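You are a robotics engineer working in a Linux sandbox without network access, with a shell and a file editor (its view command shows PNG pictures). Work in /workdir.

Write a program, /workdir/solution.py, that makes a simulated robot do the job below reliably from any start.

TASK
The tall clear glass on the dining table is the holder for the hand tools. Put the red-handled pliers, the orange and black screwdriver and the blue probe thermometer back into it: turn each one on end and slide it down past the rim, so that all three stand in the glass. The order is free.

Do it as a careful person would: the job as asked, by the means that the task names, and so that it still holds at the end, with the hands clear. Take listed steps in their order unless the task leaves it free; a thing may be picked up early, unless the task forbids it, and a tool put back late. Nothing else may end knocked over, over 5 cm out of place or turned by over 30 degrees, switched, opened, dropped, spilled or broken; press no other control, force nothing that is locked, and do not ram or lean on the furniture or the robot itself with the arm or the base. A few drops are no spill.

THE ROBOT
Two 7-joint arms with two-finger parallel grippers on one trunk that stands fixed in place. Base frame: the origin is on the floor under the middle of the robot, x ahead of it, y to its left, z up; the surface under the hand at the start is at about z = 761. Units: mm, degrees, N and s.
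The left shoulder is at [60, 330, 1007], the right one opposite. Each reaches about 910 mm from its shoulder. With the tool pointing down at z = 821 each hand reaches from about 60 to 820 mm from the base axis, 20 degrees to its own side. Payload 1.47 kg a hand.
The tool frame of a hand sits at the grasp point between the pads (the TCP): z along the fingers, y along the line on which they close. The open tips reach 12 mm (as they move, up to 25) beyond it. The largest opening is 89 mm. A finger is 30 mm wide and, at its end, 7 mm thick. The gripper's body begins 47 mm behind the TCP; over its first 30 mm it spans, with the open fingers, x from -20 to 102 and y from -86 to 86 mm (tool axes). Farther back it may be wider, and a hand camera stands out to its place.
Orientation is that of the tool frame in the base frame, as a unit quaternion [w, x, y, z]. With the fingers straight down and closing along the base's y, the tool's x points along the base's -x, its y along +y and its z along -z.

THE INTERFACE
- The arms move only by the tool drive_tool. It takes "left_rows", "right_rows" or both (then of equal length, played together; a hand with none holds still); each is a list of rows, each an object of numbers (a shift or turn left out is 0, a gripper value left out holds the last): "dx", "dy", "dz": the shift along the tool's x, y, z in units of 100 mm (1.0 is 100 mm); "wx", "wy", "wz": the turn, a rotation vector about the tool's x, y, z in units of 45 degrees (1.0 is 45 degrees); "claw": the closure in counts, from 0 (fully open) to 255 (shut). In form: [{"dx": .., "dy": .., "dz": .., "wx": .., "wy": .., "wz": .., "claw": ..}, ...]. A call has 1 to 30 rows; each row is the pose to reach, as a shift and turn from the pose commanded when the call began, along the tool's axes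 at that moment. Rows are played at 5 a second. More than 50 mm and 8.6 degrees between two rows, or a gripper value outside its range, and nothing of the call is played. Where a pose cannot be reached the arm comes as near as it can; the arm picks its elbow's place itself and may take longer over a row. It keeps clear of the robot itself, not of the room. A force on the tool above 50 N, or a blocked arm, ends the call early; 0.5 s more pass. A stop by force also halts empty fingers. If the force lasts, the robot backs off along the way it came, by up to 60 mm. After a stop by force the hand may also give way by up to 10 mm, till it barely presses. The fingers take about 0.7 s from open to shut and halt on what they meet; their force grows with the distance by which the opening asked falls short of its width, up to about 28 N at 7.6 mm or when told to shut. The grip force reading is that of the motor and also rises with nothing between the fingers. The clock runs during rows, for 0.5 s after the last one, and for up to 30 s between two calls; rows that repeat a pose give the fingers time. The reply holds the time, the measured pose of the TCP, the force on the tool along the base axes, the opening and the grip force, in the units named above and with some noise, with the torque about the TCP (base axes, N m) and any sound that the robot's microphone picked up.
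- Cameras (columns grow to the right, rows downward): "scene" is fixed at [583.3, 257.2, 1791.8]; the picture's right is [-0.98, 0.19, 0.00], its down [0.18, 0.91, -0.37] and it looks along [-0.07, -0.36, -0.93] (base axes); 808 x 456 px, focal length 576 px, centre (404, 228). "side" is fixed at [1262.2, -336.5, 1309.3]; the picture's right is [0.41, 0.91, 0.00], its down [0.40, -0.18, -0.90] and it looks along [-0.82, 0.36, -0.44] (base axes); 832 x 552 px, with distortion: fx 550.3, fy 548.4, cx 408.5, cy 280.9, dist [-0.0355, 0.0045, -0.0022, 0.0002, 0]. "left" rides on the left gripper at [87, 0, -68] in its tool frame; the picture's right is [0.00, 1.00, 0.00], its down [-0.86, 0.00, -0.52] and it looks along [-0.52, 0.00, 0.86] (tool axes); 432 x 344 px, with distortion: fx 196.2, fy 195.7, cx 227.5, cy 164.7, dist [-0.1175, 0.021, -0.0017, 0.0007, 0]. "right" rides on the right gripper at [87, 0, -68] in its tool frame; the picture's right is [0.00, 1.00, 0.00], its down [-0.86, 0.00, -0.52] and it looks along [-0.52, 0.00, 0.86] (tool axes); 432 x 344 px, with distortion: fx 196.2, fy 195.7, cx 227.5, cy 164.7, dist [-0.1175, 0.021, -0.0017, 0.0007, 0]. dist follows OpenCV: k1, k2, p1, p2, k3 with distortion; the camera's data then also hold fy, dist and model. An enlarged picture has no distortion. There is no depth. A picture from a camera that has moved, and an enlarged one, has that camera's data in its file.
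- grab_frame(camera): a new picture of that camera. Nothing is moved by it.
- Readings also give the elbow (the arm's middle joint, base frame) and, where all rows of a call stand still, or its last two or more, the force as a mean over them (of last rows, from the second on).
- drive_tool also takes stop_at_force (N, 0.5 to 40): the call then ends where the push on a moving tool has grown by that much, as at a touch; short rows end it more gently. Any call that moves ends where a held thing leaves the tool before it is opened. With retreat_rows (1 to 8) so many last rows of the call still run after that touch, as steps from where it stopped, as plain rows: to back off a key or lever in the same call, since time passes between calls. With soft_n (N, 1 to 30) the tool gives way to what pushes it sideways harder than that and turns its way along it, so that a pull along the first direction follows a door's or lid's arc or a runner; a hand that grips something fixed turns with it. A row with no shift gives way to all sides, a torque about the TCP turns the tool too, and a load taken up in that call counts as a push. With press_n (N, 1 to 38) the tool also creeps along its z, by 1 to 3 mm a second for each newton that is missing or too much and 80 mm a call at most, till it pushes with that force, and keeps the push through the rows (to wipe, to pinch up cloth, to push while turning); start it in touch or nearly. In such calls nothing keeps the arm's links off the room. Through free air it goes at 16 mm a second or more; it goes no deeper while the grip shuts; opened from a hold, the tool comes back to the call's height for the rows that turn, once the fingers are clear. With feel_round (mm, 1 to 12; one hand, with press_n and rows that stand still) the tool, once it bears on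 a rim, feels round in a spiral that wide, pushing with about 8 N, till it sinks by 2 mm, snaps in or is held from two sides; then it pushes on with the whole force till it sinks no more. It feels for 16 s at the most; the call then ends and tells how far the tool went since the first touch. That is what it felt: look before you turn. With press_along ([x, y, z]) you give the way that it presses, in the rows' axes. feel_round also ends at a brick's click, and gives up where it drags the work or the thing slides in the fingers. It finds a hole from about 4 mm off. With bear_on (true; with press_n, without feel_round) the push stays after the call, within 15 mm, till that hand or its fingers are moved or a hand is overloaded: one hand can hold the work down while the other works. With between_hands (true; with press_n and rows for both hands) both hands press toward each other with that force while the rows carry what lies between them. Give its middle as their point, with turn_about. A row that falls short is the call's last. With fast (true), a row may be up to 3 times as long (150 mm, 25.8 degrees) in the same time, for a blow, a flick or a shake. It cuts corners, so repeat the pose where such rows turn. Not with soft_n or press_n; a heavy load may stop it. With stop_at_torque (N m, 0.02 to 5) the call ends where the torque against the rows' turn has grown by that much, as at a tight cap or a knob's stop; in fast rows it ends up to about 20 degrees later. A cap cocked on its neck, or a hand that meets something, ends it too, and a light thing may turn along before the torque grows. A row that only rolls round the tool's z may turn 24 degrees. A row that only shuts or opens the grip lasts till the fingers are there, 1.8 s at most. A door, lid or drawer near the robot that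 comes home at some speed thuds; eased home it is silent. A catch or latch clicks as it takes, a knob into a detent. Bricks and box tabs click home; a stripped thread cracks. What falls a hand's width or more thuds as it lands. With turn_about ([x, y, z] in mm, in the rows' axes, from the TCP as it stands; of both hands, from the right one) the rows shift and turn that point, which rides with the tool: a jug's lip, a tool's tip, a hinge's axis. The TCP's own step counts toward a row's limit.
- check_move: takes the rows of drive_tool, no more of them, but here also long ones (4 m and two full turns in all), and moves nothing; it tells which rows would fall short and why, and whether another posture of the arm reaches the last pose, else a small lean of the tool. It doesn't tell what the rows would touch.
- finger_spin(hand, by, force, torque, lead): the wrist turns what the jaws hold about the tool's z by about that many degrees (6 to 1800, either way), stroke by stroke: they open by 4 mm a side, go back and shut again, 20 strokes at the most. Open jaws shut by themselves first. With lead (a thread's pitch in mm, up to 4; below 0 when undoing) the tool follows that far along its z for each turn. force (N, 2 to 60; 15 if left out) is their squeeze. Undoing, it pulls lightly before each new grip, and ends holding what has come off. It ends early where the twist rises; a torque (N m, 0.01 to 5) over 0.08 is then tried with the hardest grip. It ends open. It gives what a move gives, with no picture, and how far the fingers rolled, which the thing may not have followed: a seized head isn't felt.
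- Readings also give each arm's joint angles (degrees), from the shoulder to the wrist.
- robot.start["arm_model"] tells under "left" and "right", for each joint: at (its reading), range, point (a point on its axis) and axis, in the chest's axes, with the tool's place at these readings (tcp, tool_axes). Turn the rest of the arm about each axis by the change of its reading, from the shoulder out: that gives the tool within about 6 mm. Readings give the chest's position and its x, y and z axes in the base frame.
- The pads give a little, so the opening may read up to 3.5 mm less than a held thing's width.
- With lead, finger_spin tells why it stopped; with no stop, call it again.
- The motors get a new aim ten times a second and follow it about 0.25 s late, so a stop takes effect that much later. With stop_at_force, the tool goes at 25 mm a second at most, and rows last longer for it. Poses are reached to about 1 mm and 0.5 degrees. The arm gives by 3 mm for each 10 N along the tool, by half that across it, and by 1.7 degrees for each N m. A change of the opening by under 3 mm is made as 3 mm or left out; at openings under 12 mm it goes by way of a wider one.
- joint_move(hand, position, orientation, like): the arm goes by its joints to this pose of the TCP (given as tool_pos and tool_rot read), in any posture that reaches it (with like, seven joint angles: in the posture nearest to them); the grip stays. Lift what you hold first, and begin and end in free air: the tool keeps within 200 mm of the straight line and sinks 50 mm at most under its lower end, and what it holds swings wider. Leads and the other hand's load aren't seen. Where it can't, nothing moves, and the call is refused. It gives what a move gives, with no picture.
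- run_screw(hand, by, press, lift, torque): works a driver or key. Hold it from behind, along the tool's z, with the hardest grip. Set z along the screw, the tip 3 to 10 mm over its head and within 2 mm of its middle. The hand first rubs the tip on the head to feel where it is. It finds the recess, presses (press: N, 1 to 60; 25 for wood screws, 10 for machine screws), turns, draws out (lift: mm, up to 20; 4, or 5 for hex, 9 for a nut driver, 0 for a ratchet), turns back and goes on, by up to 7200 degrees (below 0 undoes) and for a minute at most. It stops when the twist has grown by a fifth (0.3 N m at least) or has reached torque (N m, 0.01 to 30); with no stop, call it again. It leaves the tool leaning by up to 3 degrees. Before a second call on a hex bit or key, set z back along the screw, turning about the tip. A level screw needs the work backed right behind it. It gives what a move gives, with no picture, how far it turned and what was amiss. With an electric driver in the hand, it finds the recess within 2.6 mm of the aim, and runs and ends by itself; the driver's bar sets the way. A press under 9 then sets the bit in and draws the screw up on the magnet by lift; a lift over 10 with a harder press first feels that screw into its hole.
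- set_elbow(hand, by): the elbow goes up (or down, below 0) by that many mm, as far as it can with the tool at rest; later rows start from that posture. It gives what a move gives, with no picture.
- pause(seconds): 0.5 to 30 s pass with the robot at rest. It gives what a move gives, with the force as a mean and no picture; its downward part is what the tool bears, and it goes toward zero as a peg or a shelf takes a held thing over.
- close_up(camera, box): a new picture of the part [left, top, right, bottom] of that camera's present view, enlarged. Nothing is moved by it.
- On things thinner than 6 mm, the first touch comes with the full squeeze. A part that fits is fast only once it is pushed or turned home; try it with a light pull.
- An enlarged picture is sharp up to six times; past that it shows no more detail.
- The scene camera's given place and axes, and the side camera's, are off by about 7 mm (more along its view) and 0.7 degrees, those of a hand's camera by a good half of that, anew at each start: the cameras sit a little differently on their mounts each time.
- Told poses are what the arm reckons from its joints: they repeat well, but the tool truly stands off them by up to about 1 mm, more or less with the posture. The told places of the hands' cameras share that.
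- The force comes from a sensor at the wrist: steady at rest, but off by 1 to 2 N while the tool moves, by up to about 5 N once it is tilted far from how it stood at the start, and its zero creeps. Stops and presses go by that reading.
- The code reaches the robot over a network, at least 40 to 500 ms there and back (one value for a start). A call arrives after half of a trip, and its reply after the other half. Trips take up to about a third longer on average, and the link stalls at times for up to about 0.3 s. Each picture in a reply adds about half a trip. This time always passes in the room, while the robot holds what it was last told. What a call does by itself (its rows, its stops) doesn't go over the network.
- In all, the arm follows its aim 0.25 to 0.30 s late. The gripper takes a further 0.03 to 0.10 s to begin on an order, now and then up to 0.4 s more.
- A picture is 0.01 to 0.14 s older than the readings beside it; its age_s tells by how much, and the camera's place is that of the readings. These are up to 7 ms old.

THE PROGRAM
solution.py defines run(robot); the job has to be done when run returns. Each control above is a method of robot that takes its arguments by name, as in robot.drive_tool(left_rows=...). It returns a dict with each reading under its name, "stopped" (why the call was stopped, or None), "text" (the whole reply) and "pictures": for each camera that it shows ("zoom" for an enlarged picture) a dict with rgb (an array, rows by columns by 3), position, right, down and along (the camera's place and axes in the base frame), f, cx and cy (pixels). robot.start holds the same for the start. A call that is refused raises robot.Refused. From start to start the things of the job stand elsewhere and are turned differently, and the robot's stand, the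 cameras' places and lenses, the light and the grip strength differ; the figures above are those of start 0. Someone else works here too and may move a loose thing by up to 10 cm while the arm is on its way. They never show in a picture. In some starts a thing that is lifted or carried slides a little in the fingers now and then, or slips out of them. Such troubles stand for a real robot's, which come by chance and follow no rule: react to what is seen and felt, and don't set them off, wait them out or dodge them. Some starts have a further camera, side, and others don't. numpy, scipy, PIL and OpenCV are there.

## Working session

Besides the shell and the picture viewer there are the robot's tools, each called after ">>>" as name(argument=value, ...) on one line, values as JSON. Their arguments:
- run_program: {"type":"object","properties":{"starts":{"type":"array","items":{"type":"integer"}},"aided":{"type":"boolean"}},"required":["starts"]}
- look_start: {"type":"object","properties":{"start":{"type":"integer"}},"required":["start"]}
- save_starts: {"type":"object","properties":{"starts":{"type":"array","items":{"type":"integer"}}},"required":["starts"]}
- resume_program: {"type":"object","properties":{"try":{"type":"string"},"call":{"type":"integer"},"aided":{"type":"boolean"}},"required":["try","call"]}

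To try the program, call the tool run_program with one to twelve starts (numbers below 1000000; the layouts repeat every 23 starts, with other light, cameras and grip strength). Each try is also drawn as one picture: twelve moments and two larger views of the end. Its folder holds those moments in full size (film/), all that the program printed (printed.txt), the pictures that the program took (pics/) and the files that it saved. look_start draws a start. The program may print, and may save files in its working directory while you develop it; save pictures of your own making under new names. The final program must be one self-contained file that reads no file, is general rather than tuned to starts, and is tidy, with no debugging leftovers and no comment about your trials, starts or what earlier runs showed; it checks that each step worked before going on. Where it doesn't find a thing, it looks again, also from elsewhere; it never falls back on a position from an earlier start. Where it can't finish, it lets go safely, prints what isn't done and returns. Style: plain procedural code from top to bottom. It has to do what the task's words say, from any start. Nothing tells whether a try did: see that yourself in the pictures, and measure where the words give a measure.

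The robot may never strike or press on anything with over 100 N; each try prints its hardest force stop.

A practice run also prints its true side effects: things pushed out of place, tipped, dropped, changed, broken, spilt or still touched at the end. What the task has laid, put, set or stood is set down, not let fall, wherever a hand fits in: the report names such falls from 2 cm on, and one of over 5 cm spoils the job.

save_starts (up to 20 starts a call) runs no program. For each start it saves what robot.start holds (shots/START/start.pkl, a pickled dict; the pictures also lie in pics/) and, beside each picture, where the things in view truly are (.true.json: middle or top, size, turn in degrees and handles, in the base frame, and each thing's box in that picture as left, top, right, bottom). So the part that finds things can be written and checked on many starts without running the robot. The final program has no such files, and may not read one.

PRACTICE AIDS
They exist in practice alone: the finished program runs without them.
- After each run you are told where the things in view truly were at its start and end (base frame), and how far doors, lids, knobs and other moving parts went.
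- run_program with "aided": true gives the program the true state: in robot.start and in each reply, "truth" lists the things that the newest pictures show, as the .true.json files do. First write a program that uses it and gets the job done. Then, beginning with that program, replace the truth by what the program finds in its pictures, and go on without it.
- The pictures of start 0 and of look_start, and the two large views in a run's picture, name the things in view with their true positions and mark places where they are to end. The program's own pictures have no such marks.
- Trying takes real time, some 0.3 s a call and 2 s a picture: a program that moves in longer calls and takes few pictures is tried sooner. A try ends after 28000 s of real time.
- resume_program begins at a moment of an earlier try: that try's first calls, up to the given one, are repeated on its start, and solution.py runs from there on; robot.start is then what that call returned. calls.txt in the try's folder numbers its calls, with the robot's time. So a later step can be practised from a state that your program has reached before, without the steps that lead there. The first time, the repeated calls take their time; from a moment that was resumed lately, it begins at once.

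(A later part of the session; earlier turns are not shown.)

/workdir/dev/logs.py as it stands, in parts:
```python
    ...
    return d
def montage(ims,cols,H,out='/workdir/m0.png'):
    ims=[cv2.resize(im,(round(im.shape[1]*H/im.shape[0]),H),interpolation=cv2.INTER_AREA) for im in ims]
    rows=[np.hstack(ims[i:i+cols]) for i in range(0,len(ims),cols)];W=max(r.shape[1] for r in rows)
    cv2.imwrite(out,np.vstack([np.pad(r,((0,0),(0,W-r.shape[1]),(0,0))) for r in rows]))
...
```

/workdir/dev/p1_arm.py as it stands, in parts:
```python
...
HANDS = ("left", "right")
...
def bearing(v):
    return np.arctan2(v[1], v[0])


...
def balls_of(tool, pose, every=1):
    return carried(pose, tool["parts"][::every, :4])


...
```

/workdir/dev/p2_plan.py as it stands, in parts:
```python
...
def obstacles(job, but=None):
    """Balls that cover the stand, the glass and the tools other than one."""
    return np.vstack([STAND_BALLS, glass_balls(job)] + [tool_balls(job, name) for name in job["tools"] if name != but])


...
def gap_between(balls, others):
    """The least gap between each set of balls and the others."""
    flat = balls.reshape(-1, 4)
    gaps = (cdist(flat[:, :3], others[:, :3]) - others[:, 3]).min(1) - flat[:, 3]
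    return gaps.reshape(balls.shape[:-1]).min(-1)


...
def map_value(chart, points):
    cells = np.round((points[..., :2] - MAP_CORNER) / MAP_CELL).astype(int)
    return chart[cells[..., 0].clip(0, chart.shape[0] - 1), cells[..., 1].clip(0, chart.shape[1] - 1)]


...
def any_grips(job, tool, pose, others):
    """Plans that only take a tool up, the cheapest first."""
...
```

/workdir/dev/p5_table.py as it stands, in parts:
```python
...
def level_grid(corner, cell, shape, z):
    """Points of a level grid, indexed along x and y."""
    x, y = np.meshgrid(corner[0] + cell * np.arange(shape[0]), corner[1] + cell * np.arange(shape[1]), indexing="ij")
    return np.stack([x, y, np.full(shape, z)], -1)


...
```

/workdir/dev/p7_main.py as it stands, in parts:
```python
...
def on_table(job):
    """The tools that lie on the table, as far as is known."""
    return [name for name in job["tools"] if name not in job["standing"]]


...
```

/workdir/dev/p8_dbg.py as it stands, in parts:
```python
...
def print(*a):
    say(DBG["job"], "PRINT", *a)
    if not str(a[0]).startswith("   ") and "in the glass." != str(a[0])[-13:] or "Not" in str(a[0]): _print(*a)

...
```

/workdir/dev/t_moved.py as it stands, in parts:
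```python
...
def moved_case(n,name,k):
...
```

```bash
cd /workdir; cat dev/p6_see.py dev/p8_dbg.py
```

```text
# ---------------------------------------------------------------- seeing the tools

def ramp(value, low, high):
    return np.clip((value - low) / (high - low), 0, 1)


def colours(job, view):
    """How much each pixel of a view looks red, orange, blue and black."""
    if "colours" not in view:
        balanced = blur(np.float32(view["rgb"] / job["white"][view["camera"]]), 0.6)
        hue, strength, value = cv2.split(cv2.cvtColor(balanced, cv2.COLOR_RGB2HSV))
        hue = (hue + 90) % 360 - 90 - 14 * (strength - 0.6)
        vivid = ramp(strength, 0.2, 0.42) * ramp(value, 0.1, 0.2)
        view["colours"] = np.float32(np.dstack([
            vivid * ramp(abs(hue - 1), 10, 6), vivid * ramp(abs(hue - 18.5), 7, 4.5), vivid * ramp(abs(hue - 208), 24, 14),
            ramp(value, 0.62, 0.42) * ramp(strength, 0.35, 0.2)]))
    return view["colours"]


def colour_at(job, view, points, which):
    """How much points look like their colours (indices, along the last axis but one of the points)."""
    values = sample(colours(job, view), project(job, view, points))
    return values[..., np.arange(len(which)), which]


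def outline(balls, axis, eye):
    """Points on the coloured outline of a tool's balls as seen from an eye, with their outward directions and colours."""
    ahead = unit(balls[:, :3] - eye)
    across = unit(np.cross(ahead, axis + 1e-6))
    angles = np.arange(8)[:, None, None] * np.pi / 4
    outward = (np.cos(angles) * across + np.sin(angles) * np.cross(across, ahead)).reshape(-1, 3)
    which = np.tile(np.arange(len(balls)), 8)
    ranges = np.linalg.norm(balls[:, :3] - eye, axis=1)
    points = balls[which, :3] + outward * (balls[:, 3] / np.sqrt(1 - np.minimum(balls[:, 3] / ranges, 0.9) ** 2))[which, None]
    free = balls[which, 4] != STEEL
    for beyond, margin in ((0, -0.3), (3, 1.5)):
        cosines = unit(points + beyond * outward - eye) @ ahead.T
        free &= (ranges * np.sqrt(np.maximum(1 - cosines ** 2, 0)) - balls[:, 3]).min(1) > margin
    return points[free], outward[free], balls[which[free], 4].astype(int)


def edge_offsets(job, view, shape, pose, reach):
    """A tool's outline in a view, how far outward its colour's edge is seen from each point, and how plainly."""
    points, outward, paint = outline(carried(pose, shape), pose[:3, 0], eye_of(job, view)[:3, 3])
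    steps = np.arange(-reach - 4, reach + 4.1, 0.5)
    profile = colour_at(job, view, points + steps[:, None, None] * outward, paint)
    fall = -5 * ndimage.gaussian_filter1d(profile, 2.0, axis=0, order=1)[8:-8]
    fall *= in_picture(view, project(job, view, points + (reach + 3) * outward))
    steps = steps[8:-8, None]
    best = steps[(fall * np.exp(-(steps / reach) ** 2)).argmax(0), 0]
    near = np.maximum(fall, 0) ** 2 * (abs(steps - best) < 2.1) + 1e-9 * (steps == best)
    worth = np.where(paint == BLACK, 0.25, 1)
    plain = ramp((fall * (steps == best)).sum(0), 0.2, 0.6) * worth / max(worth.sum(), 1)
    return points, outward, (near * steps).sum(0) / near.sum(0), plain


def fit_tool(job, views, shape, guess, leeway, pivot=50.0):
    """The pose near a guess that best fits a tool's outline in the views, and the share of outline found in each view.

    leeway tells how far the guess may be off: shifts (mm) and turns (degrees) in the tool's axes, about a pivot on its axis.
    Besides, each view may show the tool a little shifted or swollen.
    """
    prior = np.concatenate([leeway] + [(1.2, 1.2, 1.2, 0.5)] * len(views)) ** -2.0
    values = np.zeros(len(prior))
    for reach in (12, 12, 8, 8, 5, 4, 3, 3, 0):
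        centre = guess @ step((pivot, 0, 0)) @ step(values[:3], values[3:6])
        pose = centre @ step((-pivot, 0, 0))
        if not reach:
            break
        rows, offsets, plain = [], [], []
        for k, view in zip(range(6, len(values), 4), views):
            points, outward, offset, edge = edge_offsets(job, view, shape, shifted(pose, values[k:k + 3]), reach)
            block = np.zeros((len(points), len(values)))
            block[:, :3] = outward @ guess[:3, :3]
            block[:, 3:6] = np.radians(np.cross(points - centre[:3, 3], outward)) @ centre[:3, :3]
            block[:, k:k + 3], block[:, k + 3] = outward, 1
            rows.append(block), offsets.append(offset - values[k + 3]), plain.append(edge)
        table, wanted, change = np.vstack(rows), np.concatenate(offsets), np.zeros(len(values))
        for scale in (reach, reach / 2, reach / 3, reach / 4):
            weights = 25 * np.concatenate(plain) / (1 + ((wanted - table @ change) / max(scale, 1.2)) ** 2) ** 2
            change = np.linalg.solve(table.T @ (weights[:, None] * table) + np.diag(prior),
                                     table.T @ (weights * wanted) - prior * values)
        values += change
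    return pose, np.array([edge[abs(offset) < 1.5].sum() for offset, edge in zip(offsets, plain)])


def likeness(job, views, shape, poses):
    """For each pose: how much more the views show a tool's colours just within its outline than just without."""
    points, outward, paint = outline(shape, np.array([1.0, 0, 0]), np.array([50, 0, -1000.0]))
    keep = slice(None, None, 1 + len(points) // 24)
    inner, outer = (carried(poses, (points + k * outward)[keep]) for k in (-5, 7))
    return sum((colour_at(job, view, inner, paint[keep]) - 0.6 * colour_at(job, view, outer, paint[keep])).mean(-1) for view in views)


def end_marks(job, views, tool, pose):
    """How plainly the views show a steel shaft at a tool's front end and, on the thermometer, the button at its rear."""
    along, across = np.meshgrid(np.linspace(112, tool["length"] - 10, 40), np.arange(-8, 8.1, 0.5))
    shaft = carried(pose, np.stack([along, across, 0 * along], -1).reshape(-1, 3)).reshape(along.shape + (3,))
    marks = 0.0
    for view in views:
        pixels = project(job, view, shaft)
        seen = in_picture(view, pixels).all(0)
        if seen.sum() > 15:
            profile = np.median(np.log(sample(view["rgb"], pixels[:, seen]).mean(-1) + 10), 1)
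            marks += min(np.ptp(profile - ndimage.gaussian_filter1d(profile, 6)), 0.4)
        if tool is THERMOMETER:
            rear, left, right = colour_at(job, view, carried(pose, [(13, 0, -9), (13, 12, -7), (13, -12, -7)]), [BLUE] * 3)
            marks += max(min(left, right) - rear, 0)
    return marks


def likely_lying(job, views, tool, middle, radius):
    """The roughly best pose for a tool on the table, within a radius of a point, or None."""
    anchor = tool["parts"][len(tool["parts"]) // 6]
    count = int(radius / 2) + 1
    places = level_grid(middle[:2] - radius, 4.0, (count, count), job["table"] + tool["height"]).reshape(-1, 3)
    places = places[map_value(job["area"], places) > -120]
    if not len(places):
        return None
    colour = sum(colour_at(job, view, places[:, None], [int(anchor[4])])[:, 0] for view in views)
    places = places[np.argsort(-colour)[:min(500, (colour > 0.5 * max(colour.max(), 1)).sum())]]
    if not len(places):
        return None
    turned = np.array([lying(job, tool, 0, 0, yaw) for yaw in np.radians(np.arange(0, 360, 8))])
    poses = np.repeat(turned[None], len(places), 0)
    poses[..., :2, 3] += places[:, None, :2] - carried(turned, [anchor])[:, 0, :2]
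    poses = poses.reshape(-1, 4, 4)
    return poses[likeness(job, views, tool["parts"], poses).argmax()]


def see_lying(job, views, name):
    """Look for a tool on the table, near where it was last seen or else anywhere, and note it; True if it shows plainly."""
    last = job["tools"].get(name)
    region = (job["middle"], 800) if last is None else (carried(last, [(50, 0, 0)])[0], 180)
    rated = []
    for tool in sorted(FORMS[name], key=lambda form: form is not job["forms"][name]):
        guesses = [] if last is None else [(0.1, lying(job, tool, *last[:2, 3], bearing(last[:3, 0])))]
        best = likely_lying(job, views, tool, *region)
        if best is not None:
            guesses += [(0, best), (0, lying(job, tool, *carried(best, [(101, 0, 0)])[0, :2], bearing(-best[:3, 0])))]
        for bonus, guess in guesses:
            pose, shares = fit_tool(job, views, tool["parts"], guess, (20, 20, 1, 2, 1, 20))
            rated.append((shares.sum() + 0.5 * end_marks(job, views, tool, pose) + bonus, shares.max(), pose, tool))
        if rated and max(option[1] for option in rated) > 0.85:
            break
    _, share, pose, tool = max(rated, key=lambda option: option[0], default=(0, 0, None, None))
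    job["dbg"] = round(share, 2), [form is tool for form in FORMS[name]].index(True) if tool else None  # DBG
    if share > 0.45:
        job["tools"][name], job["forms"][name] = lying(job, tool, *pose[:2, 3], bearing(pose[:3, 0])), tool
    return share > 0.45


def see_standing(job, views, name):
    """Look for a tool in the glass and note it; True if it is seen to stand on the glass's floor."""
    chance, forms = np.random.default_rng(0), FORMS[name][:4]
    poses = [job["tools"][name]] if name in job["standing"] else []
    while len(poses) < 1200:
        foot, at_rim = (radius * np.sqrt(chance.random()) * level(chance.uniform(0, 2 * np.pi))[:2] for radius in (24, 26))
        poses.append(standing(job, forms[0], job["heading"] + chance.normal(0, 0.7), foot, (at_rim - foot) / GLASS_DEPTH, 0))
    fits = []
    for tool in forms:
        for k in [0, *np.argsort(-likeness(job, views, tool["parts"], np.array(poses)))[:3]]:
            fits.append((*fit_tool(job, views, tool["parts"], poses[k], (6, 8, 8, 20, 6, 6)), tool))
    pose, shares, tool = max(fits, key=lambda fit: fit[1].sum())
    tip = tip_of(tool, pose) - rim_centre(job) + GLASS_DEPTH * UP
    job["dbg"] = np.int32(tip), np.int32(100 * shares)  # DBG
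    stands = shares.sum() > 0.6 and np.linalg.norm(tip[:2]) < 40 and abs(tip[2]) < 12
    if stands:
        job["tools"][name], job["forms"][name] = pose, tool
    return stands


def see_held(job, views):
    """Measure how the held tool sits in the fingers, where it can slide and swing; True if it shows plainly."""
    held = job["held"]
    hand, shape = pose_of(job, held["hand"]), held["tool"]["parts"]
    pads = finger_reach(opening_of(job, held["hand"])) - 8
    poses = np.array([hand @ step((x, 0, pads), (0, swing, 0)) @ step((0, 0, z - pads)) @ held["in_hand"]
                      for swing in range(-72, 73, 6) for x in range(-24, 25, 6) for z in (-6, 0, 6, 12)])
    fits = []
    for guess in (hand @ held["in_hand"], poses[likeness(job, views, shape, poses).argmax()]):
        pivot = (np.linalg.inv(guess) @ hand @ [0, 0, pads, 1])[0]
        fits.append(fit_tool(job, views, shape, guess, (10, 1.5, 5, 3, 12, 2), pivot))
    pose, shares = fits[0] if fits[0][1].sum() > fits[1][1].sum() - 0.1 else fits[1]
    job["dbg"] = np.int32(100 * shares)  # DBG
    plain = shares.max() > 0.45 and (apart(pose, hand @ held["in_hand"])[1] < 12 or (shares > 0.25).sum() > 1)
    if plain:
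        held["in_hand"] = np.linalg.inv(hand) @ pose
    return plain


# ---------------------------------------------------------------- seeing the glass

def glass_tint(job, views, places):
    """For places (x, y): how much greener the views are within a glass that stood there than beside it."""
    total = np.zeros(len(places))
    heights = np.linspace(15, 130, 8)[:, None] * UP + job["table"] * UP
    for view in views:
        red, green, blue = cv2.split(np.log(blur(np.float32(view["rgb"] / job["white"][view["camera"]]), 1.0) + 0.02))
        tint = np.clip(green - 0.6 * red - 0.4 * blue, 0, 0.08) * (green - blue > -0.12) * (green > -0.9)
        feet = np.pad(places, ((0, 0), (0, 1)))
        across = unit(np.cross(feet - eye_of(job, view)[:3, 3], UP))
        middle, left, right = (np.mean([sample(np.float32(tint), project(job, view, (feet + k * across)[:, None] + heights))
                                        for k in sides], (0, 2)) for sides in ((-18, 0, 18), (50,), (-50,)))
        total += middle - np.maximum(left, right)
    return total / 0.08


def edge_field(job, view, point):
    """The direction of the edges at each pixel, as the cosine and sine of twice its angle, fading where they are faint."""
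    per_mm = view["focal"][0] / np.linalg.norm(point - eye_of(job, view)[:3, 3])
    image = blur(np.log(np.float32(view["rgb"]) + 15), max(0.35 * per_mm, 0.7))
    down, right = np.gradient(image, axis=(0, 1))
    xx, yy, xy = (blur((a * b).sum(-1), max(0.7 * per_mm, 0.7)) for a, b in ((right, right), (down, down), (right, down)))
    return np.dstack([xx - yy, 2 * xy]) / (xx + yy + np.median(xx + yy) + 1e-9)[..., None]


def glass_edges(job, view, field, middle, shifts):
    """For shifts (x, y) from a place: how well the rim and the sides of a glass that stood there follow a view's edges."""
    foot = np.array([*middle, job["table"]])
    sight = eye_of(job, view)[:3, 3] - foot
    angles = np.linspace(0, 2 * np.pi, 72, endpoint=False)
    ring = np.stack([level(angle) for angle in angles])
    points, tangents = [foot + GLASS_HEIGHT * UP + (RIM_RADIUS - 1.2) * ring], [np.cross(UP, ring)]
    cosine = (FOOT_RADIUS + (RIM_RADIUS - FOOT_RADIUS) * sight[2] / GLASS_HEIGHT) / np.linalg.norm(sight[:2])
    for side in (1, -1) if cosine < 0.7 else ():
        outward = level(bearing(sight) + side * np.arccos(cosine))
        points.append(foot + np.linspace(FOOT_RADIUS * outward, RIM_RADIUS * outward + GLASS_HEIGHT * UP, 22)[2:-2] - 0.7 * outward)
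        tangents.append(np.tile(unit(points[-1][-1] - points[-1][0]), (18, 1)))
    points, tangents = np.vstack(points), np.vstack(tangents)
    along = unit(project(job, view, points + tangents) - project(job, view, points) + 1e-9)
    wanted = -np.stack([along[:, 0] ** 2 - along[:, 1] ** 2, 2 * along[:, 0] * along[:, 1]], -1)
    seen = sample(field, project(job, view, points + np.pad(shifts, ((0, 0), (0, 1)))[:, None]))
    return (seen * wanted).sum(-1).mean(-1)


def fit_glass(job, views, guess, radius):
    """The place within a radius of a guess where the glass's edges fit the views best, and how well in each view there.

    Where the views leave it open, the glass is taken to have stayed where it was.
    """
    fields = [edge_field(job, view, np.array([*guess, job["table"] + GLASS_HEIGHT])) for view in views]
    for cell, span in ((1.5, radius), (0.4, 2.0)):
        count = int(2 * span / cell) + 1
        shifts = level_grid((-span, -span), cell, (count, count), 0).reshape(-1, 3)[:, :2]
        fits = np.array([glass_edges(job, view, field, guess, shifts) for view, field in zip(views, fields)]).clip(0)
        stayed = 0 if job["glass"] is None else 0.25 * np.exp(-((guess + shifts - job["glass"]) ** 2).sum(1) / 18)
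        best = ndimage.gaussian_filter((fits.sum(0) + stayed).reshape(count, count), 0.8 / cell, mode="nearest").argmax()
        guess = guess + shifts[best]
    return guess, fits.max(1)


def see_glass(job, views, guess, radius):
    """Look for the glass within a radius of a guess and note its place; True if it shows plainly, at a new place in two views."""
    if not views:
        return False
    place, fits = fit_glass(job, views, guess, radius)
    job["dbg"] = np.int32(100 * fits)  # DBG
    stayed = job["glass"] is not None and np.linalg.norm(place - job["glass"]) < 5
    plain = fits.sum() > 0.65 if stayed else fits.sum() > 0.95 and (fits > 0.35).sum() > 1
    if plain:
        for name in job["standing"]:
            job["tools"][name] = shifted(job["tools"][name], [*(place - job["glass"]), 0])
        job["glass"] = place
    return plain


import pickle, time, traceback
NAMES = {'pliers': 'pliers', 'cross screwdriver': 'screwdriver', 'probe thermometer': 'thermometer'}
DBG = dict(log=[], job=None, trace=None, truth={})
_print = print

def print(*a):
    say(DBG["job"], "PRINT", *a)
    if not str(a[0]).startswith("   ") and "in the glass." != str(a[0])[-13:] or "Not" in str(a[0]): _print(*a)

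def say(job, *a):
    if DBG["trace"] is None: DBG["trace"] = open("trace.txt", "w")
    _print(f"{job['now']['time_s']:6.1f} [{len(DBG['log'])}]" if job else "", *a, file=DBG["trace"], flush=True)

def dbg_start(job):
    np.set_printoptions(precision=1, suppress=True, linewidth=200, legacy="1.25")
    DBG["job"] = job

def dbg_log(job, view):
    for t in job["now"].get("truth", []):
        if "size" in t: DBG["truth"][NAMES.get(t["name"], t["name"])] = t
    import copy, sys
    state = {k: copy.deepcopy(job.get(k)) for k in ("table", "glass", "heading", "tools", "standing", "held", "askew", "white", "middle")}
    state["form_numbers"] = {n: ([f is job["forms"][n] for f in FORMS[n]] + [True]).index(True) % len(FORMS[n]) for n in FORMS}
    f = sys._getframe(2)
    label = f.f_code.co_name + "<" + f.f_back.f_code.co_name
    DBG["log"].append(dict(label=label, state=state, now={k: v for k, v in job["now"].items() if k not in ("pictures", "text", "arm_model")},
                           view=dict(view, rgb=cv2.imencode(".png", view["rgb"])[1])))

def dbg_off(job, name, pose):
    t = DBG["truth"].get(name)
    if t is None: return ""
    c = carried(pose, [(FORMS[name][0]["length"] / 2, 0, 0)])[0]
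    return f"off {np.round(c - t['centre'])} yaw {(np.degrees(bearing(pose[:3, 0])) - t['yaw'] + 180) % 360 - 180:.0f} tilt {np.degrees(np.arcsin(-pose[2, 0])):.0f}/{t['tilt']}"

def dbg_glass(job):
    t = DBG["truth"].get("pint glass")
    return job["glass"] if t is None or job["glass"] is None else f"off {job['glass'] - t['centre'][:2]}"

def dbg_lying(job, name, seen, height):
    pose = job["tools"].get(name)
    say(job, "lying", name, height, name in seen, job.get("dbg"), pose is not None and f"{pose[:2, 3]} {np.degrees(bearing(pose[:3, 0])):.1f} {dbg_off(job, name, pose)}")

def dbg_held(job, before, plain):
    held = job["held"]
    d = np.linalg.inv(before) @ held["in_hand"]
    tip = carried(d, [(held["tool"]["length"], 0, 0)])[0] - (held["tool"]["length"], 0, 0)
    say(job, "held", held["tool"]["name"], plain, job.get("dbg"), "w", opening_of(job, held["hand"]), "tip moved", tip, "turn", Rotation.from_matrix(d[:3, :3]).as_rotvec(degrees=True),
        dbg_off(job, held["tool"]["name"], pose_of(job, held["hand"]) @ held["in_hand"]))

_run = run

def run(robot):
    t0 = time.time()
    try:
        _run(robot)
    except Exception:
        print(traceback.format_exc())
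    finally:
        job = DBG["job"]
        _print(f"robot time {job['now']['time_s']:.0f} s, real {time.time() - t0:.0f} s, {len(DBG['log'])} pictures")
        pickle.dump(dict(start=dict(robot.start), log=DBG["log"], maps={k: np.float16(job[k]) for k in ("area", "bare", "roaming")}), open("log.pkl", "wb"))
```

```bash
cd /workdir; cat dev/t_moved.py dev/base.py dev/ed.py dev/tr.sh dev/mkjobs.py; ls runs; nproc
```

```text
exec(open('/workdir/dev/base.py').read())
jobs=pickle.load(open('/workdir/dev/jobs.pkl','rb'))
def moved_case(n,name,k):
    job=copy.deepcopy(jobs[n]);job['forms']={m:FORMS[m][0] for m in FORMS};tool=job['forms'][name]
    for m in list(FORMS)[:list(FORMS).index(name)]:
        t=FORMS[m][0];job['tools'][m]=slide(job,t,job['heading'],((15,0),(2,0)) if m=='pliers' else ((19,0),(-22,0)),0,0);job['standing'].append(m)
    rng=np.random.default_rng([n,k,len(name)]);p=job['tools'][name]
    while k:
        c=carried(p,[(90,0,0)])[0]+rng.uniform(45,100)*level(rng.uniform(0,2*np.pi));y=bearing(p[:3,0])+rng.uniform(-.6,.6)
        q=lying(job,tool,*(c-90*level(y))[:2],y)
        if gap_between(balls_of(tool,q),obstacles(job,name))>10 and map_value(job['area'],carried(q,[(70,0,0)]))[0]>min(10,map_value(job['area'],carried(p,[(70,0,0)]))[0]): job['tools'][name]=q;break
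    return job
def case(a):
    job=moved_case(*a);t0=time.time();pl=choose_plan(job,a[1])
    return a,pl and (round(float(pl['cost']),1),pl['rest'] is None,pl['lean']),time.time()-t0
if __name__=='__main__':
    from multiprocessing import Pool
    cv2.setNumThreads(1)
    res=Pool(2).map(case,[(n,name,k) for n in sorted(jobs) for name in FORMS for k in range(int(sys.argv[1]))],1)
    pickle.dump(res,open('/tmp/moved.pkl','wb'))
    for name in FORMS:
        r=[x for x in res if x[0][1]==name]
        print(name,len(r),'none',[x[0][::2] for x in r if x[1] is None],'costly',[(x[0][::2],x[1]) for x in r if x[1] and x[1][0]>9],'direct',sum(bool(x[1] and x[1][1]) for x in r),'max time',round(max(x[2] for x in r)))
import sys,time,pickle,glob,copy
sys.path.insert(0,'/workdir/dev')
for f in ('p1_arm','p2_plan','p3_move','p4_cam','p5_table','p6_see','p7_main'):
    exec(compile(open(f'/workdir/dev/{f}.py').read(),f,'exec'))
from logs import load,montage,tag
np.set_printoptions(precision=2,suppress=True,linewidth=200)
NAMES={'pliers':'pliers','cross screwdriver':'screwdriver','probe thermometer':'thermometer','pint glass':'glass'}
def say(job,*a): pass
def dbg_start(job): pass
def dbg_lying(*a): pass
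class R: pass
def open_run(run):
    d=load(run);r=R();r.start=d['start'];job=set_up(r);job.update({k:np.float32(v) for k,v in d['maps'].items()})
    truth={}
    for e in d['log']:
        truth=dict(truth,**{NAMES[t['name']]:t for t in e['now'].get('truth',[]) if t['name'] in NAMES});e['truth']=truth
    return d,job
def restore(job,e):
    job.update(copy.deepcopy(e['state']));job['now'].update(e['now'])
    job['forms']={n:FORMS[n][e['state'].get('form_numbers',{}).get(n,0)] for n in FORMS}
    if job['held']:
        n=job['held'].get('name') or job['held']['tool']['name'];job['held']['tool']=gripped(job['forms'][n])
def groups(d):
    out=[]
    for i,e in enumerate(d['log']):
        e['i']=i
        if out and out[-1][-1]['label']==e['label'] and e['view']['camera'] not in [x['view']['camera'] for x in out[-1]]: out[-1].append(e)
        else: out.append([e])
    return out
def runs(*pre): return sorted(p.split('/')[-2] for q in pre for p in glob.glob(f'/workdir/runs/{q}*/log.pkl'))
def draw(job,v,shape,pose,im=None,col=(0,255,0),S=1):
    if im is None: im=cv2.resize(np.ascontiguousarray(v['rgb'][:,:,::-1]),None,fx=S,fy=S,interpolation=cv2.INTER_CUBIC)
    p,_,_=outline(carried(pose,shape),pose[:3,0],eye_of(job,v)[:3,3])
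    for u in (project(job,v,p)+.5)*S: cv2.circle(im,(int(u[0]),int(u[1])),2,col,-1)
    return im
def edit(path):
    global s,cur
    cur='/workdir/dev/'+path;s=open(cur).read()
def rep(a,b):
    global s
    assert a in s,a
    s=s.replace(a,b);open(cur,'w').write(s)
def block(a,b,new):
    global s
    i=s.index(a);j=s.index(b,i) if b else len(s);s=s[:i]+new+s[j:];open(cur,'w').write(s)
#!/bin/bash
# tr.sh run from to
awk -v a=${2:-0} -v b=${3:-9999} '$1+0>=a && $1+0<=b' /workdir/runs/$1/trace.txt | grep -v "lying.* \(22\|0\|None\) True" | sed 's/STOPPED drive_tool stopped in/STOP/; s/the force on the tool changed by as much.*/force/; s/PRINT *//' | cut -c1-${W:-150}
exec(open('/workdir/dev/base.py').read())
jobs={}
for run in runs(*sys.argv[1:]):
    n=int(run.split('start')[1])%23
    if n in jobs: continue
    d,job=open_run(run);L=d['log']
    views=list(job['first'].values())+[e['view'] for e in L[:5]]
    adjust_cameras(job,views[:3]);cloth=adjust_cameras(job,views);chart_table(job,cloth)
    e=[e for e in L if e['label'].startswith('go_down')][0]
    for k in ('glass','tools'): job[k]=e['state'][k]
    things = [job["glass"]] + [carried(pose, [(90, 0, 0)])[0, :2] for pose in job["tools"].values()]
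    near = hull_of(things + [arm["shoulder"][:2] for arm in job["arms"].values()]) + 90
    job["roaming"] = np.maximum(near, np.minimum(job["area"], job["bare"] - 40))
    job['heading']=choose_heading(job)
    jobs[n]={k:(np.float32(v) if k in('area','bare','roaming') else v) for k,v in job.items() if k not in('robot','first','forms','dbg')}
    jobs[n]['now']={k:v for k,v in job['now'].items() if k!='pictures'}
pickle.dump(jobs,open('/workdir/dev/jobs.pkl','wb'));print(sorted(jobs))
003_start0
004_start1
005_start9
006_start1
006_start9
007_start1
007_start9
008_start0
008_start11
008_start14
008_start15
008_start16
008_start2
008_start22
008_start7
009_start0
010_start10
010_start12
010_start17
010_start3
010_start4
010_start5
010_start6
010_start8
011_start11
011_start13
011_start14
011_start15
011_start16
011_start18
011_start19
011_start20
011_start21
011_start22
011_start6
011_start7
2
```

```bash
cd /workdir/dev; cat > t_none.py <<'E'
import sys
sys.argv=['x','0'];__name__='x'
exec(open('/workdir/dev/t_moved.py').read())
cases=[((n,'screwdriver',k)) for n,k in [(7,2),(12,4),(12,5),(16,1),(16,2),(16,4),(16,5),(17,3),(18,3),(22,4),(22,5)]]+[(n,'thermometer',k) for n,k in [(21,3),(22,1),(22,5)]]
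def picture(job,extra=[]):
    im=np.full((420,520,3),255,np.uint8)
    def px(p): return (int(260-p[1]/3),int(410-p[0]/3))
    g=level_grid((0,-780),3,(410,520),0)
    a=map_value(job['area'],g)[::-1,::-1]>0;b=map_value(job['bare'],g)[::-1,::-1]>0
    im[:410][a]=(200,200,200);im[:410][a&b]=(230,230,230)
    cv2.circle(im,px(job['glass']),13,(0,160,0),1)
    for h in HANDS: cv2.circle(im,px(job['arms'][h]['shoulder']),8,(0,0,0),-1)
    for m in on_table(job):
        for b in balls_of(job['forms'][m],job['tools'][m]): cv2.circle(im,px(b),int(max(1,b[3]/3)),dict(pliers=(0,0,255),screwdriver=(0,128,255),thermometer=(255,0,0))[m],-1)
    for t,p in extra:
        for b in balls_of(t,p): cv2.circle(im,px(b),int(max(1,b[3]/3)),(160,0,160),1)
    return im
if len(sys.argv) and __file__.endswith('t_none.py'):
  ims=[]
  for c in cases:
    job=moved_case(*c);name=c[1];tool=job['forms'][name];p=job['tools'][name];others=obstacles(job,name)
    g=any_grips(job,tool,p,others)
    print(c,p[:2,3].round(),round(np.degrees(bearing(p[:3,0]))),'glass',job['glass'].round(),'gap',round(gap_between(balls_of(tool,p),others)),'grips',len(g),[(x['hand'],x['lean'],round(x['cost'],1)) for x in g[:2]])
    im=picture(job);cv2.putText(im,str(c),(5,15),0,.5,(0,0,0));ims.append(im)
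  ims+=[ims[0]*0]*(-len(ims)%4)
  cv2.imwrite('/workdir/m0.png',cv2.resize(np.vstack([np.hstack(ims[i:i+4]) for i in range(0,len(ims),4)]),None,fx=.75,fy=.75,interpolation=cv2.INTER_AREA))
E
OMP_NUM_THREADS=1 python3 t_none.py
```

```text
(7, 'screwdriver', 2) [947.  52.] -136 glass [ 922. -209.] gap 135 grips 0 []
(12, 'screwdriver', 4) [877. 241.] 84 glass [758. -80.] gap 300 grips 0 []
(12, 'screwdriver', 5) [907. 163.] 89 glass [758. -80.] gap 248 grips 0 []
(16, 'screwdriver', 1) [954. 215.] 68 glass [901. -43.] gap 229 grips 0 []
(16, 'screwdriver', 2) [883. 159.] 53 glass [901. -43.] gap 164 grips 0 []
(16, 'screwdriver', 4) [946. 198.] 88 glass [901. -43.] gap 211 grips 0 []
(16, 'screwdriver', 5) [922. 154.] 81 glass [901. -43.] gap 164 grips 0 []
(17, 'screwdriver', 3) [916. 351.] -95 glass [ 922. -212.] gap 162 grips 0 []
(18, 'screwdriver', 3) [909. 222.] 90 glass [ 868. -124.] gap 273 grips 0 []
(22, 'screwdriver', 4) [834.  88.] 64 glass [824.  -8.] gap 45 grips 0 []
(22, 'screwdriver', 5) [898. 180.] 93 glass [824.  -8.] gap 144 grips 0 []
(21, 'thermometer', 3) [655.  12.] 53 glass [755.   0.] gap 39 grips 0 []
(22, 'thermometer', 1) [839. 100.] -156 glass [824.  -8.] gap 44 grips 0 []
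(22, 'thermometer', 5) [813. 168.] -116 glass [824.  -8.] gap 53 grips 0 []
```

View /workdir/m0.png

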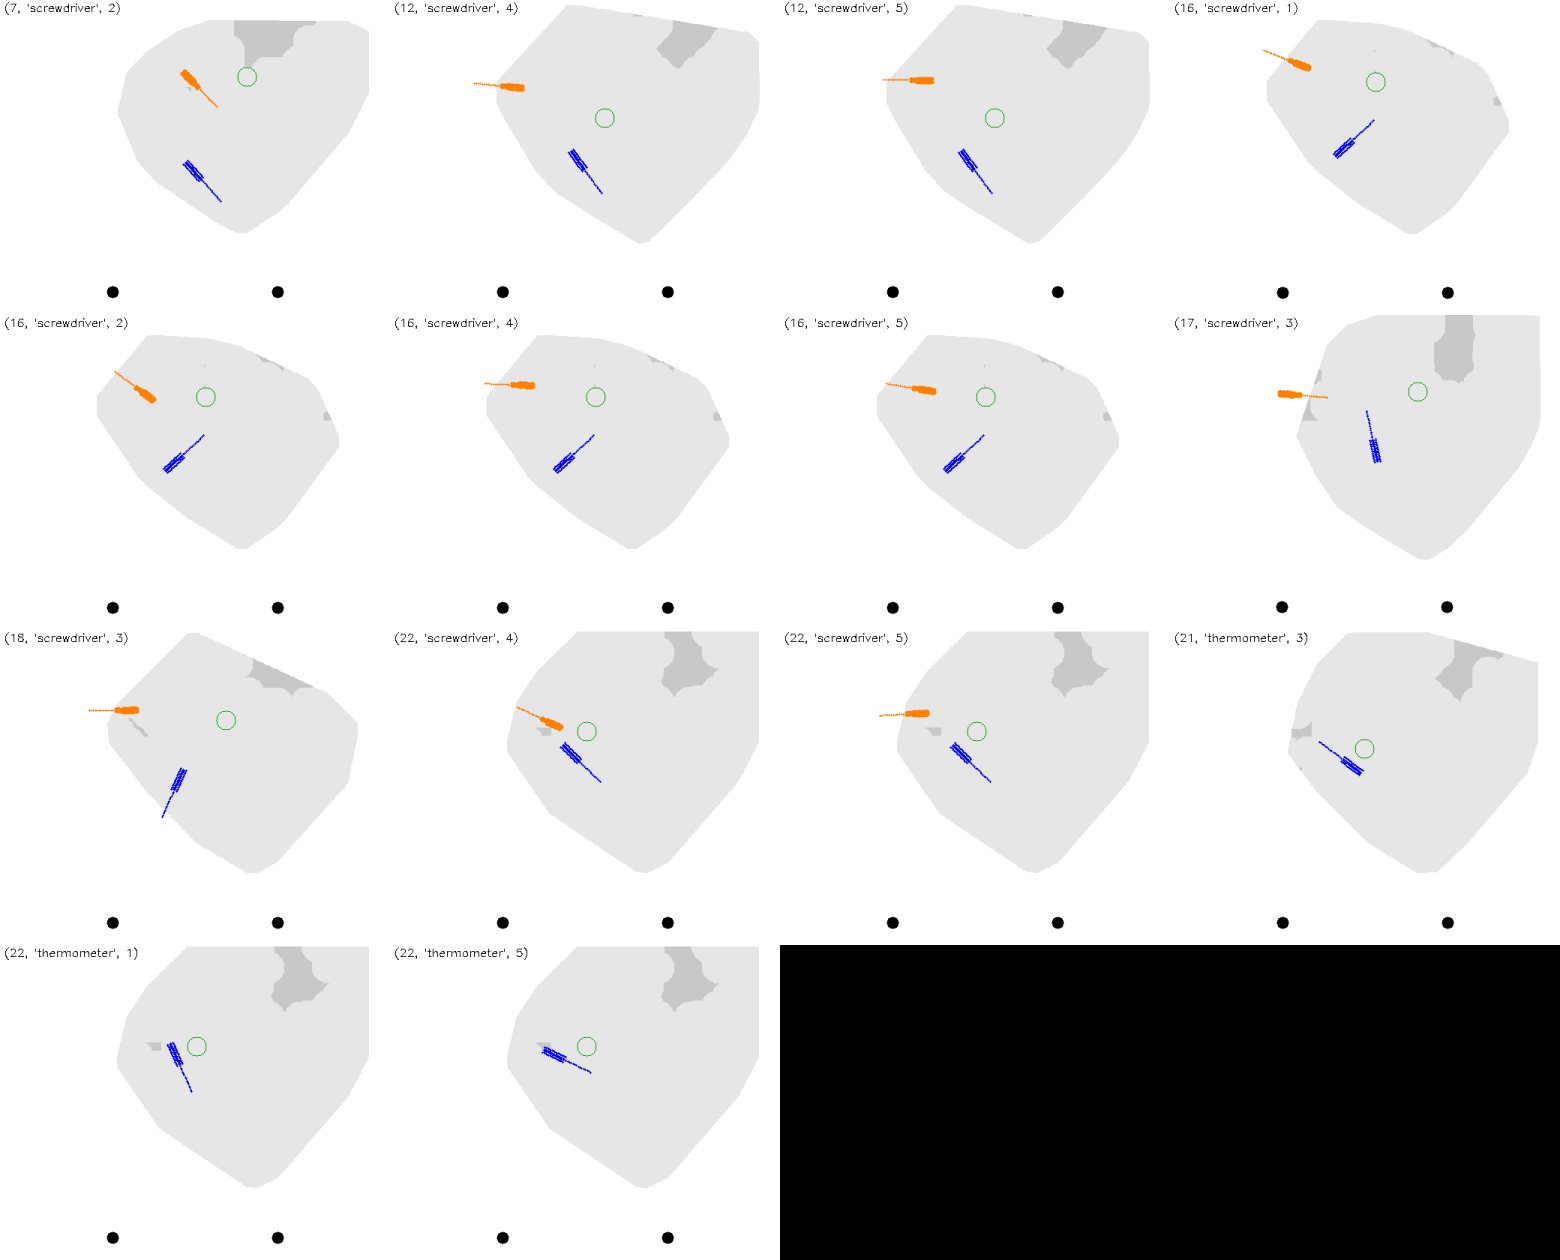

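```bash
cd /workdir; cat runs/011_start19/printed.txt | head -30; ls runs/011_start19; W=170 dev/tr.sh 011_start19 | grep -n "PLAN\|shut\|slipped\|held" | cut -c1-170 | tail -40
```

```text
The thermometer slipped out of the fingers.
The thermometer slipped out of the fingers.
The thermometer slipped out of the fingers.
The thermometer slipped out of the fingers.
The thermometer slipped out of the fingers.
robot time 530 s, real 936 s, 182 pictures
calls.txt
film
film.png
log.pkl
pics
printed.txt
solution.py
trace.txt
22: 158.4 [54] held pliers True [96 67 78] w 55.3 tip moved [ 0.2  1.  -0.9] turn [-0.2  0.4  0.4] off [-3. -8. -0.] yaw -16 tilt 89/89
24: 163.1 [57] held pliers True [100  69  78] w 55.3 tip moved [-0.6 -0.7  0.7] turn [ 0.  -0.4 -0.3] off [-3. -9.  0.] yaw -2 tilt 88/88
28: 179.1 [63] PLAN screwdriver left (50.0, -15, 0) 2.4 via table
30: 208.1 [67] shut 33.6 for 32.0
31: 210.5 [70] held screwdriver True [69 59 38] w 33.6 tip moved [-2.2  1.5  4.2] turn [-1.  -1.4  0.9] off [-1. -2. -7.] yaw -1 tilt 5/0
32: 215.6 [73] held screwdriver True [64 64 26] w 33.6 tip moved [-0.8 -1.1  2.6] turn [-1.7 -1.  -0.5] off [-1. -1. -7.] yaw -0 tilt 4/2
36: 232.1 [83] PLAN screwdriver right (20, 1) 0.4 direct
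38: 263.3 [87] shut 33.6 for 32.0
39: 265.8 [90] held screwdriver True [85 69 48] w 33.6 tip moved [ 0.1  2.2 -3.2] turn [-0.1  1.7  1.4] off [-1. -3. -4.] yaw -0 tilt 2/1
40: 274.0 [93] held screwdriver True [61 85 60] w 33.6 tip moved [ 2.4  0.3 -0.3] turn [-0.7 -1.3 -0. ] off [ 2. -2. -1.] yaw 159 tilt 89/88
43: 279.5 [98] held screwdriver True [83 81 40] w 33.6 tip moved [0.7 0.1 2.3] turn [-3.8 -0.7  0.2] off [ 3. -2. -1.] yaw -157 tilt 89/87
45: 285.0 [101] held screwdriver True [82 85 50] w 33.6 tip moved [-0.8  0.5 -1.5] turn [-2.   0.1  0.3] off [ 2. -2. -1.] yaw -7 tilt 87/83
47: 289.8 [104] held screwdriver True [88 87 62] w 33.6 tip moved [0.5 0.5 0.1] turn [-1.2  0.3  0.1] off [ 1. -2. -1.] yaw -2 tilt 81/78
53: 306.3 [110] PLAN thermometer left (20, 1) 0.7 direct
55: 337.7 [114] shut 31.9 for 32.0
56: 340.3 [114] STOP row 8 (left hand): the held thing left the tool; the commanded pose is now the measured one
57: 340.3 [114] The thermometer slipped out of the fingers.
62: 345.5 [119] PLAN thermometer left (20, 1) 0.6 direct
64: 366.9 [123] shut 31.9 for 32.0
65: 368.6 [123] STOP row 5 (left hand): the held thing left the tool; the commanded pose is now the measured one
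66: 368.6 [123] The thermometer slipped out of the fingers.
71: 373.9 [128] PLAN thermometer left (20, 1) 0.6 direct
73: 395.6 [132] shut 31.9 for 32.0
74: 397.4 [132] STOP row 6 (left hand): the held thing left the tool; the commanded pose is now the measured one
75: 397.4 [132] The thermometer slipped out of the fingers.
80: 402.7 [137] PLAN thermometer left (20, 1) 0.6 direct
82: 424.8 [141] shut 31.9 for 32.0
83: 427.0 [141] STOP row 8 (left hand): the held thing left the tool; the commanded pose is now the measured one
84: 427.0 [141] The thermometer slipped out of the fingers.
89: 432.3 [146] PLAN thermometer left (20, 1) 0.6 direct
91: 453.7 [150] shut 31.9 for 32.0
92: 455.8 [150] STOP row 8 (left hand): the held thing left the tool; the commanded pose is now the measured one
93: 455.8 [150] The thermometer slipped out of the fingers.
98: 461.1 [155] PLAN thermometer left (20, 1) 0.6 direct
100: 482.7 [159] shut 31.9 for 32.0
101: 485.4 [162] held thermometer True [74 50 75] w 31.9 tip moved [ 0.6 -0.2  1.9] turn [-1.1 -0.  -0.1] off [-2. -1. -3.] yaw 0 tilt 0/0
102: 499.4 [165] held thermometer True [83 76 65] w 31.9 tip moved [ 1.5 -1.4  6.5] turn [ 0.9 -2.6  0. ] off [-2. -0. -1.] yaw -2 tilt 88/93
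106: 505.1 [170] held thermometer True [89 72 48] w 31.9 tip moved [ 0.3 -0.1  2.2] turn [-0.1 -0.7  0.1] off [-1. -2. -1.] yaw -2 tilt 89/91
108: 509.7 [173] held thermometer True [93 70 50] w 31.9 tip moved [-0.3 -0.4 -0.1] turn [-0.3  0.  -0.1] off [-1. -2. -1.] yaw 11 tilt 89/90
110: 514.4 [176] held thermometer True [92 67 52] w 31.9 tip moved [ 0.4  0.  -0.4] turn [-0.2  0.  -0. ] off [-1. -2. -1.] yaw 3 tilt 87/89
```

```bash
cd /workdir; grep -h "slipped" runs/01*/trace.txt | wc -l; for r in runs/01*; do grep -B3 "slipped" $r/trace.txt | grep "shut\|slipped\|STOP" | awk -v r=$r '{printf "%s | ", substr($0,1,60)} END{if(NR)print r}'; done | sed 's/PRINT *//g; s/slipped out of the fingers//g' | cut -c1-420
```

```text
16
  50.6 [12] shut 55.1 |   53.1 [12] STOPPED drive_tool stopped in row 8 (le |   53.1 [12] The pliers . | runs/010_start4
 106.5 [40] shut 33.6 |  108.2 [40] STOPPED drive_tool stopped in row 6 (ri |  118.1 [43] The screwdriver  |  147.7 [53] shut 33.6 |  149.6 [53] STOPPED drive_tool stopped in row 7 (le |  149.6 [53] The screwdriver  | runs/010_start5
 242.7 [107] shut 31.9 |  248.7 [110] STOPPED joint_move stopped (left hand) |  248.7 [110] The thermometer slipped out of the finger | runs/010_start6
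  45.5 [12] shut 55.2 for 55.0 |   47.3 [12] STOPPED drive_tool stopped in row 7 (ri |   47.3 [12] The pliers . |  248.6 [97] shut 31.9 for 32.0 |  250.2 [97] STOPPED drive_tool stopped in row 5 (le |  250.2 [97] The thermometer  | runs/011_start13
  48.4 [12] shut 55.1 for 55.0 |   56.9 [15] STOPPED joint_move stopped (left hand): |   56.9 [15] The pliers . | runs/011_start15
 178.4 [60] shut 33.5 for 32.0 |  180.3 [60] STOPPED drive_tool stopped in row 7 (ri |  180.3 [60] The screwdriver  |  275.5 [96] shut 32.1 for 32.0 |  277.8 [96] STOPPED drive_tool stopped in row 8 (ri |  277.8 [96] The thermometer  | runs/011_start16
 239.7 [88] shut 32.0 for 32.0 |  241.5 [88] STOPPED drive_tool stopped in row 6 (le |  241.5 [88] The thermometer  |  267.4 [97] shut 32.0 for 32.0 |  269.2 [97] STOPPED drive_tool stopped in row 6 (le |  269.2 [97] The thermometer  | runs/011_start18
 337.7 [114] shut 31.9 for 32.0 |  340.3 [114] STOPPED drive_tool stopped in row 8 (l |  340.3 [114] The thermometer slipped out of the finger |  366.9 [123] shut 31.9 for 32.0 |  368.6 [123] STOPPED drive_tool stopped in row 5 (l |  368.6 [123] The thermometer slipped out of the finger |  395.6 [132] shut 31.9 for 32.0 |  397.4 [132] STOPPED drive_tool stopped in row 6 (l |  397.4 [132] The thermometer slipped out o
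```

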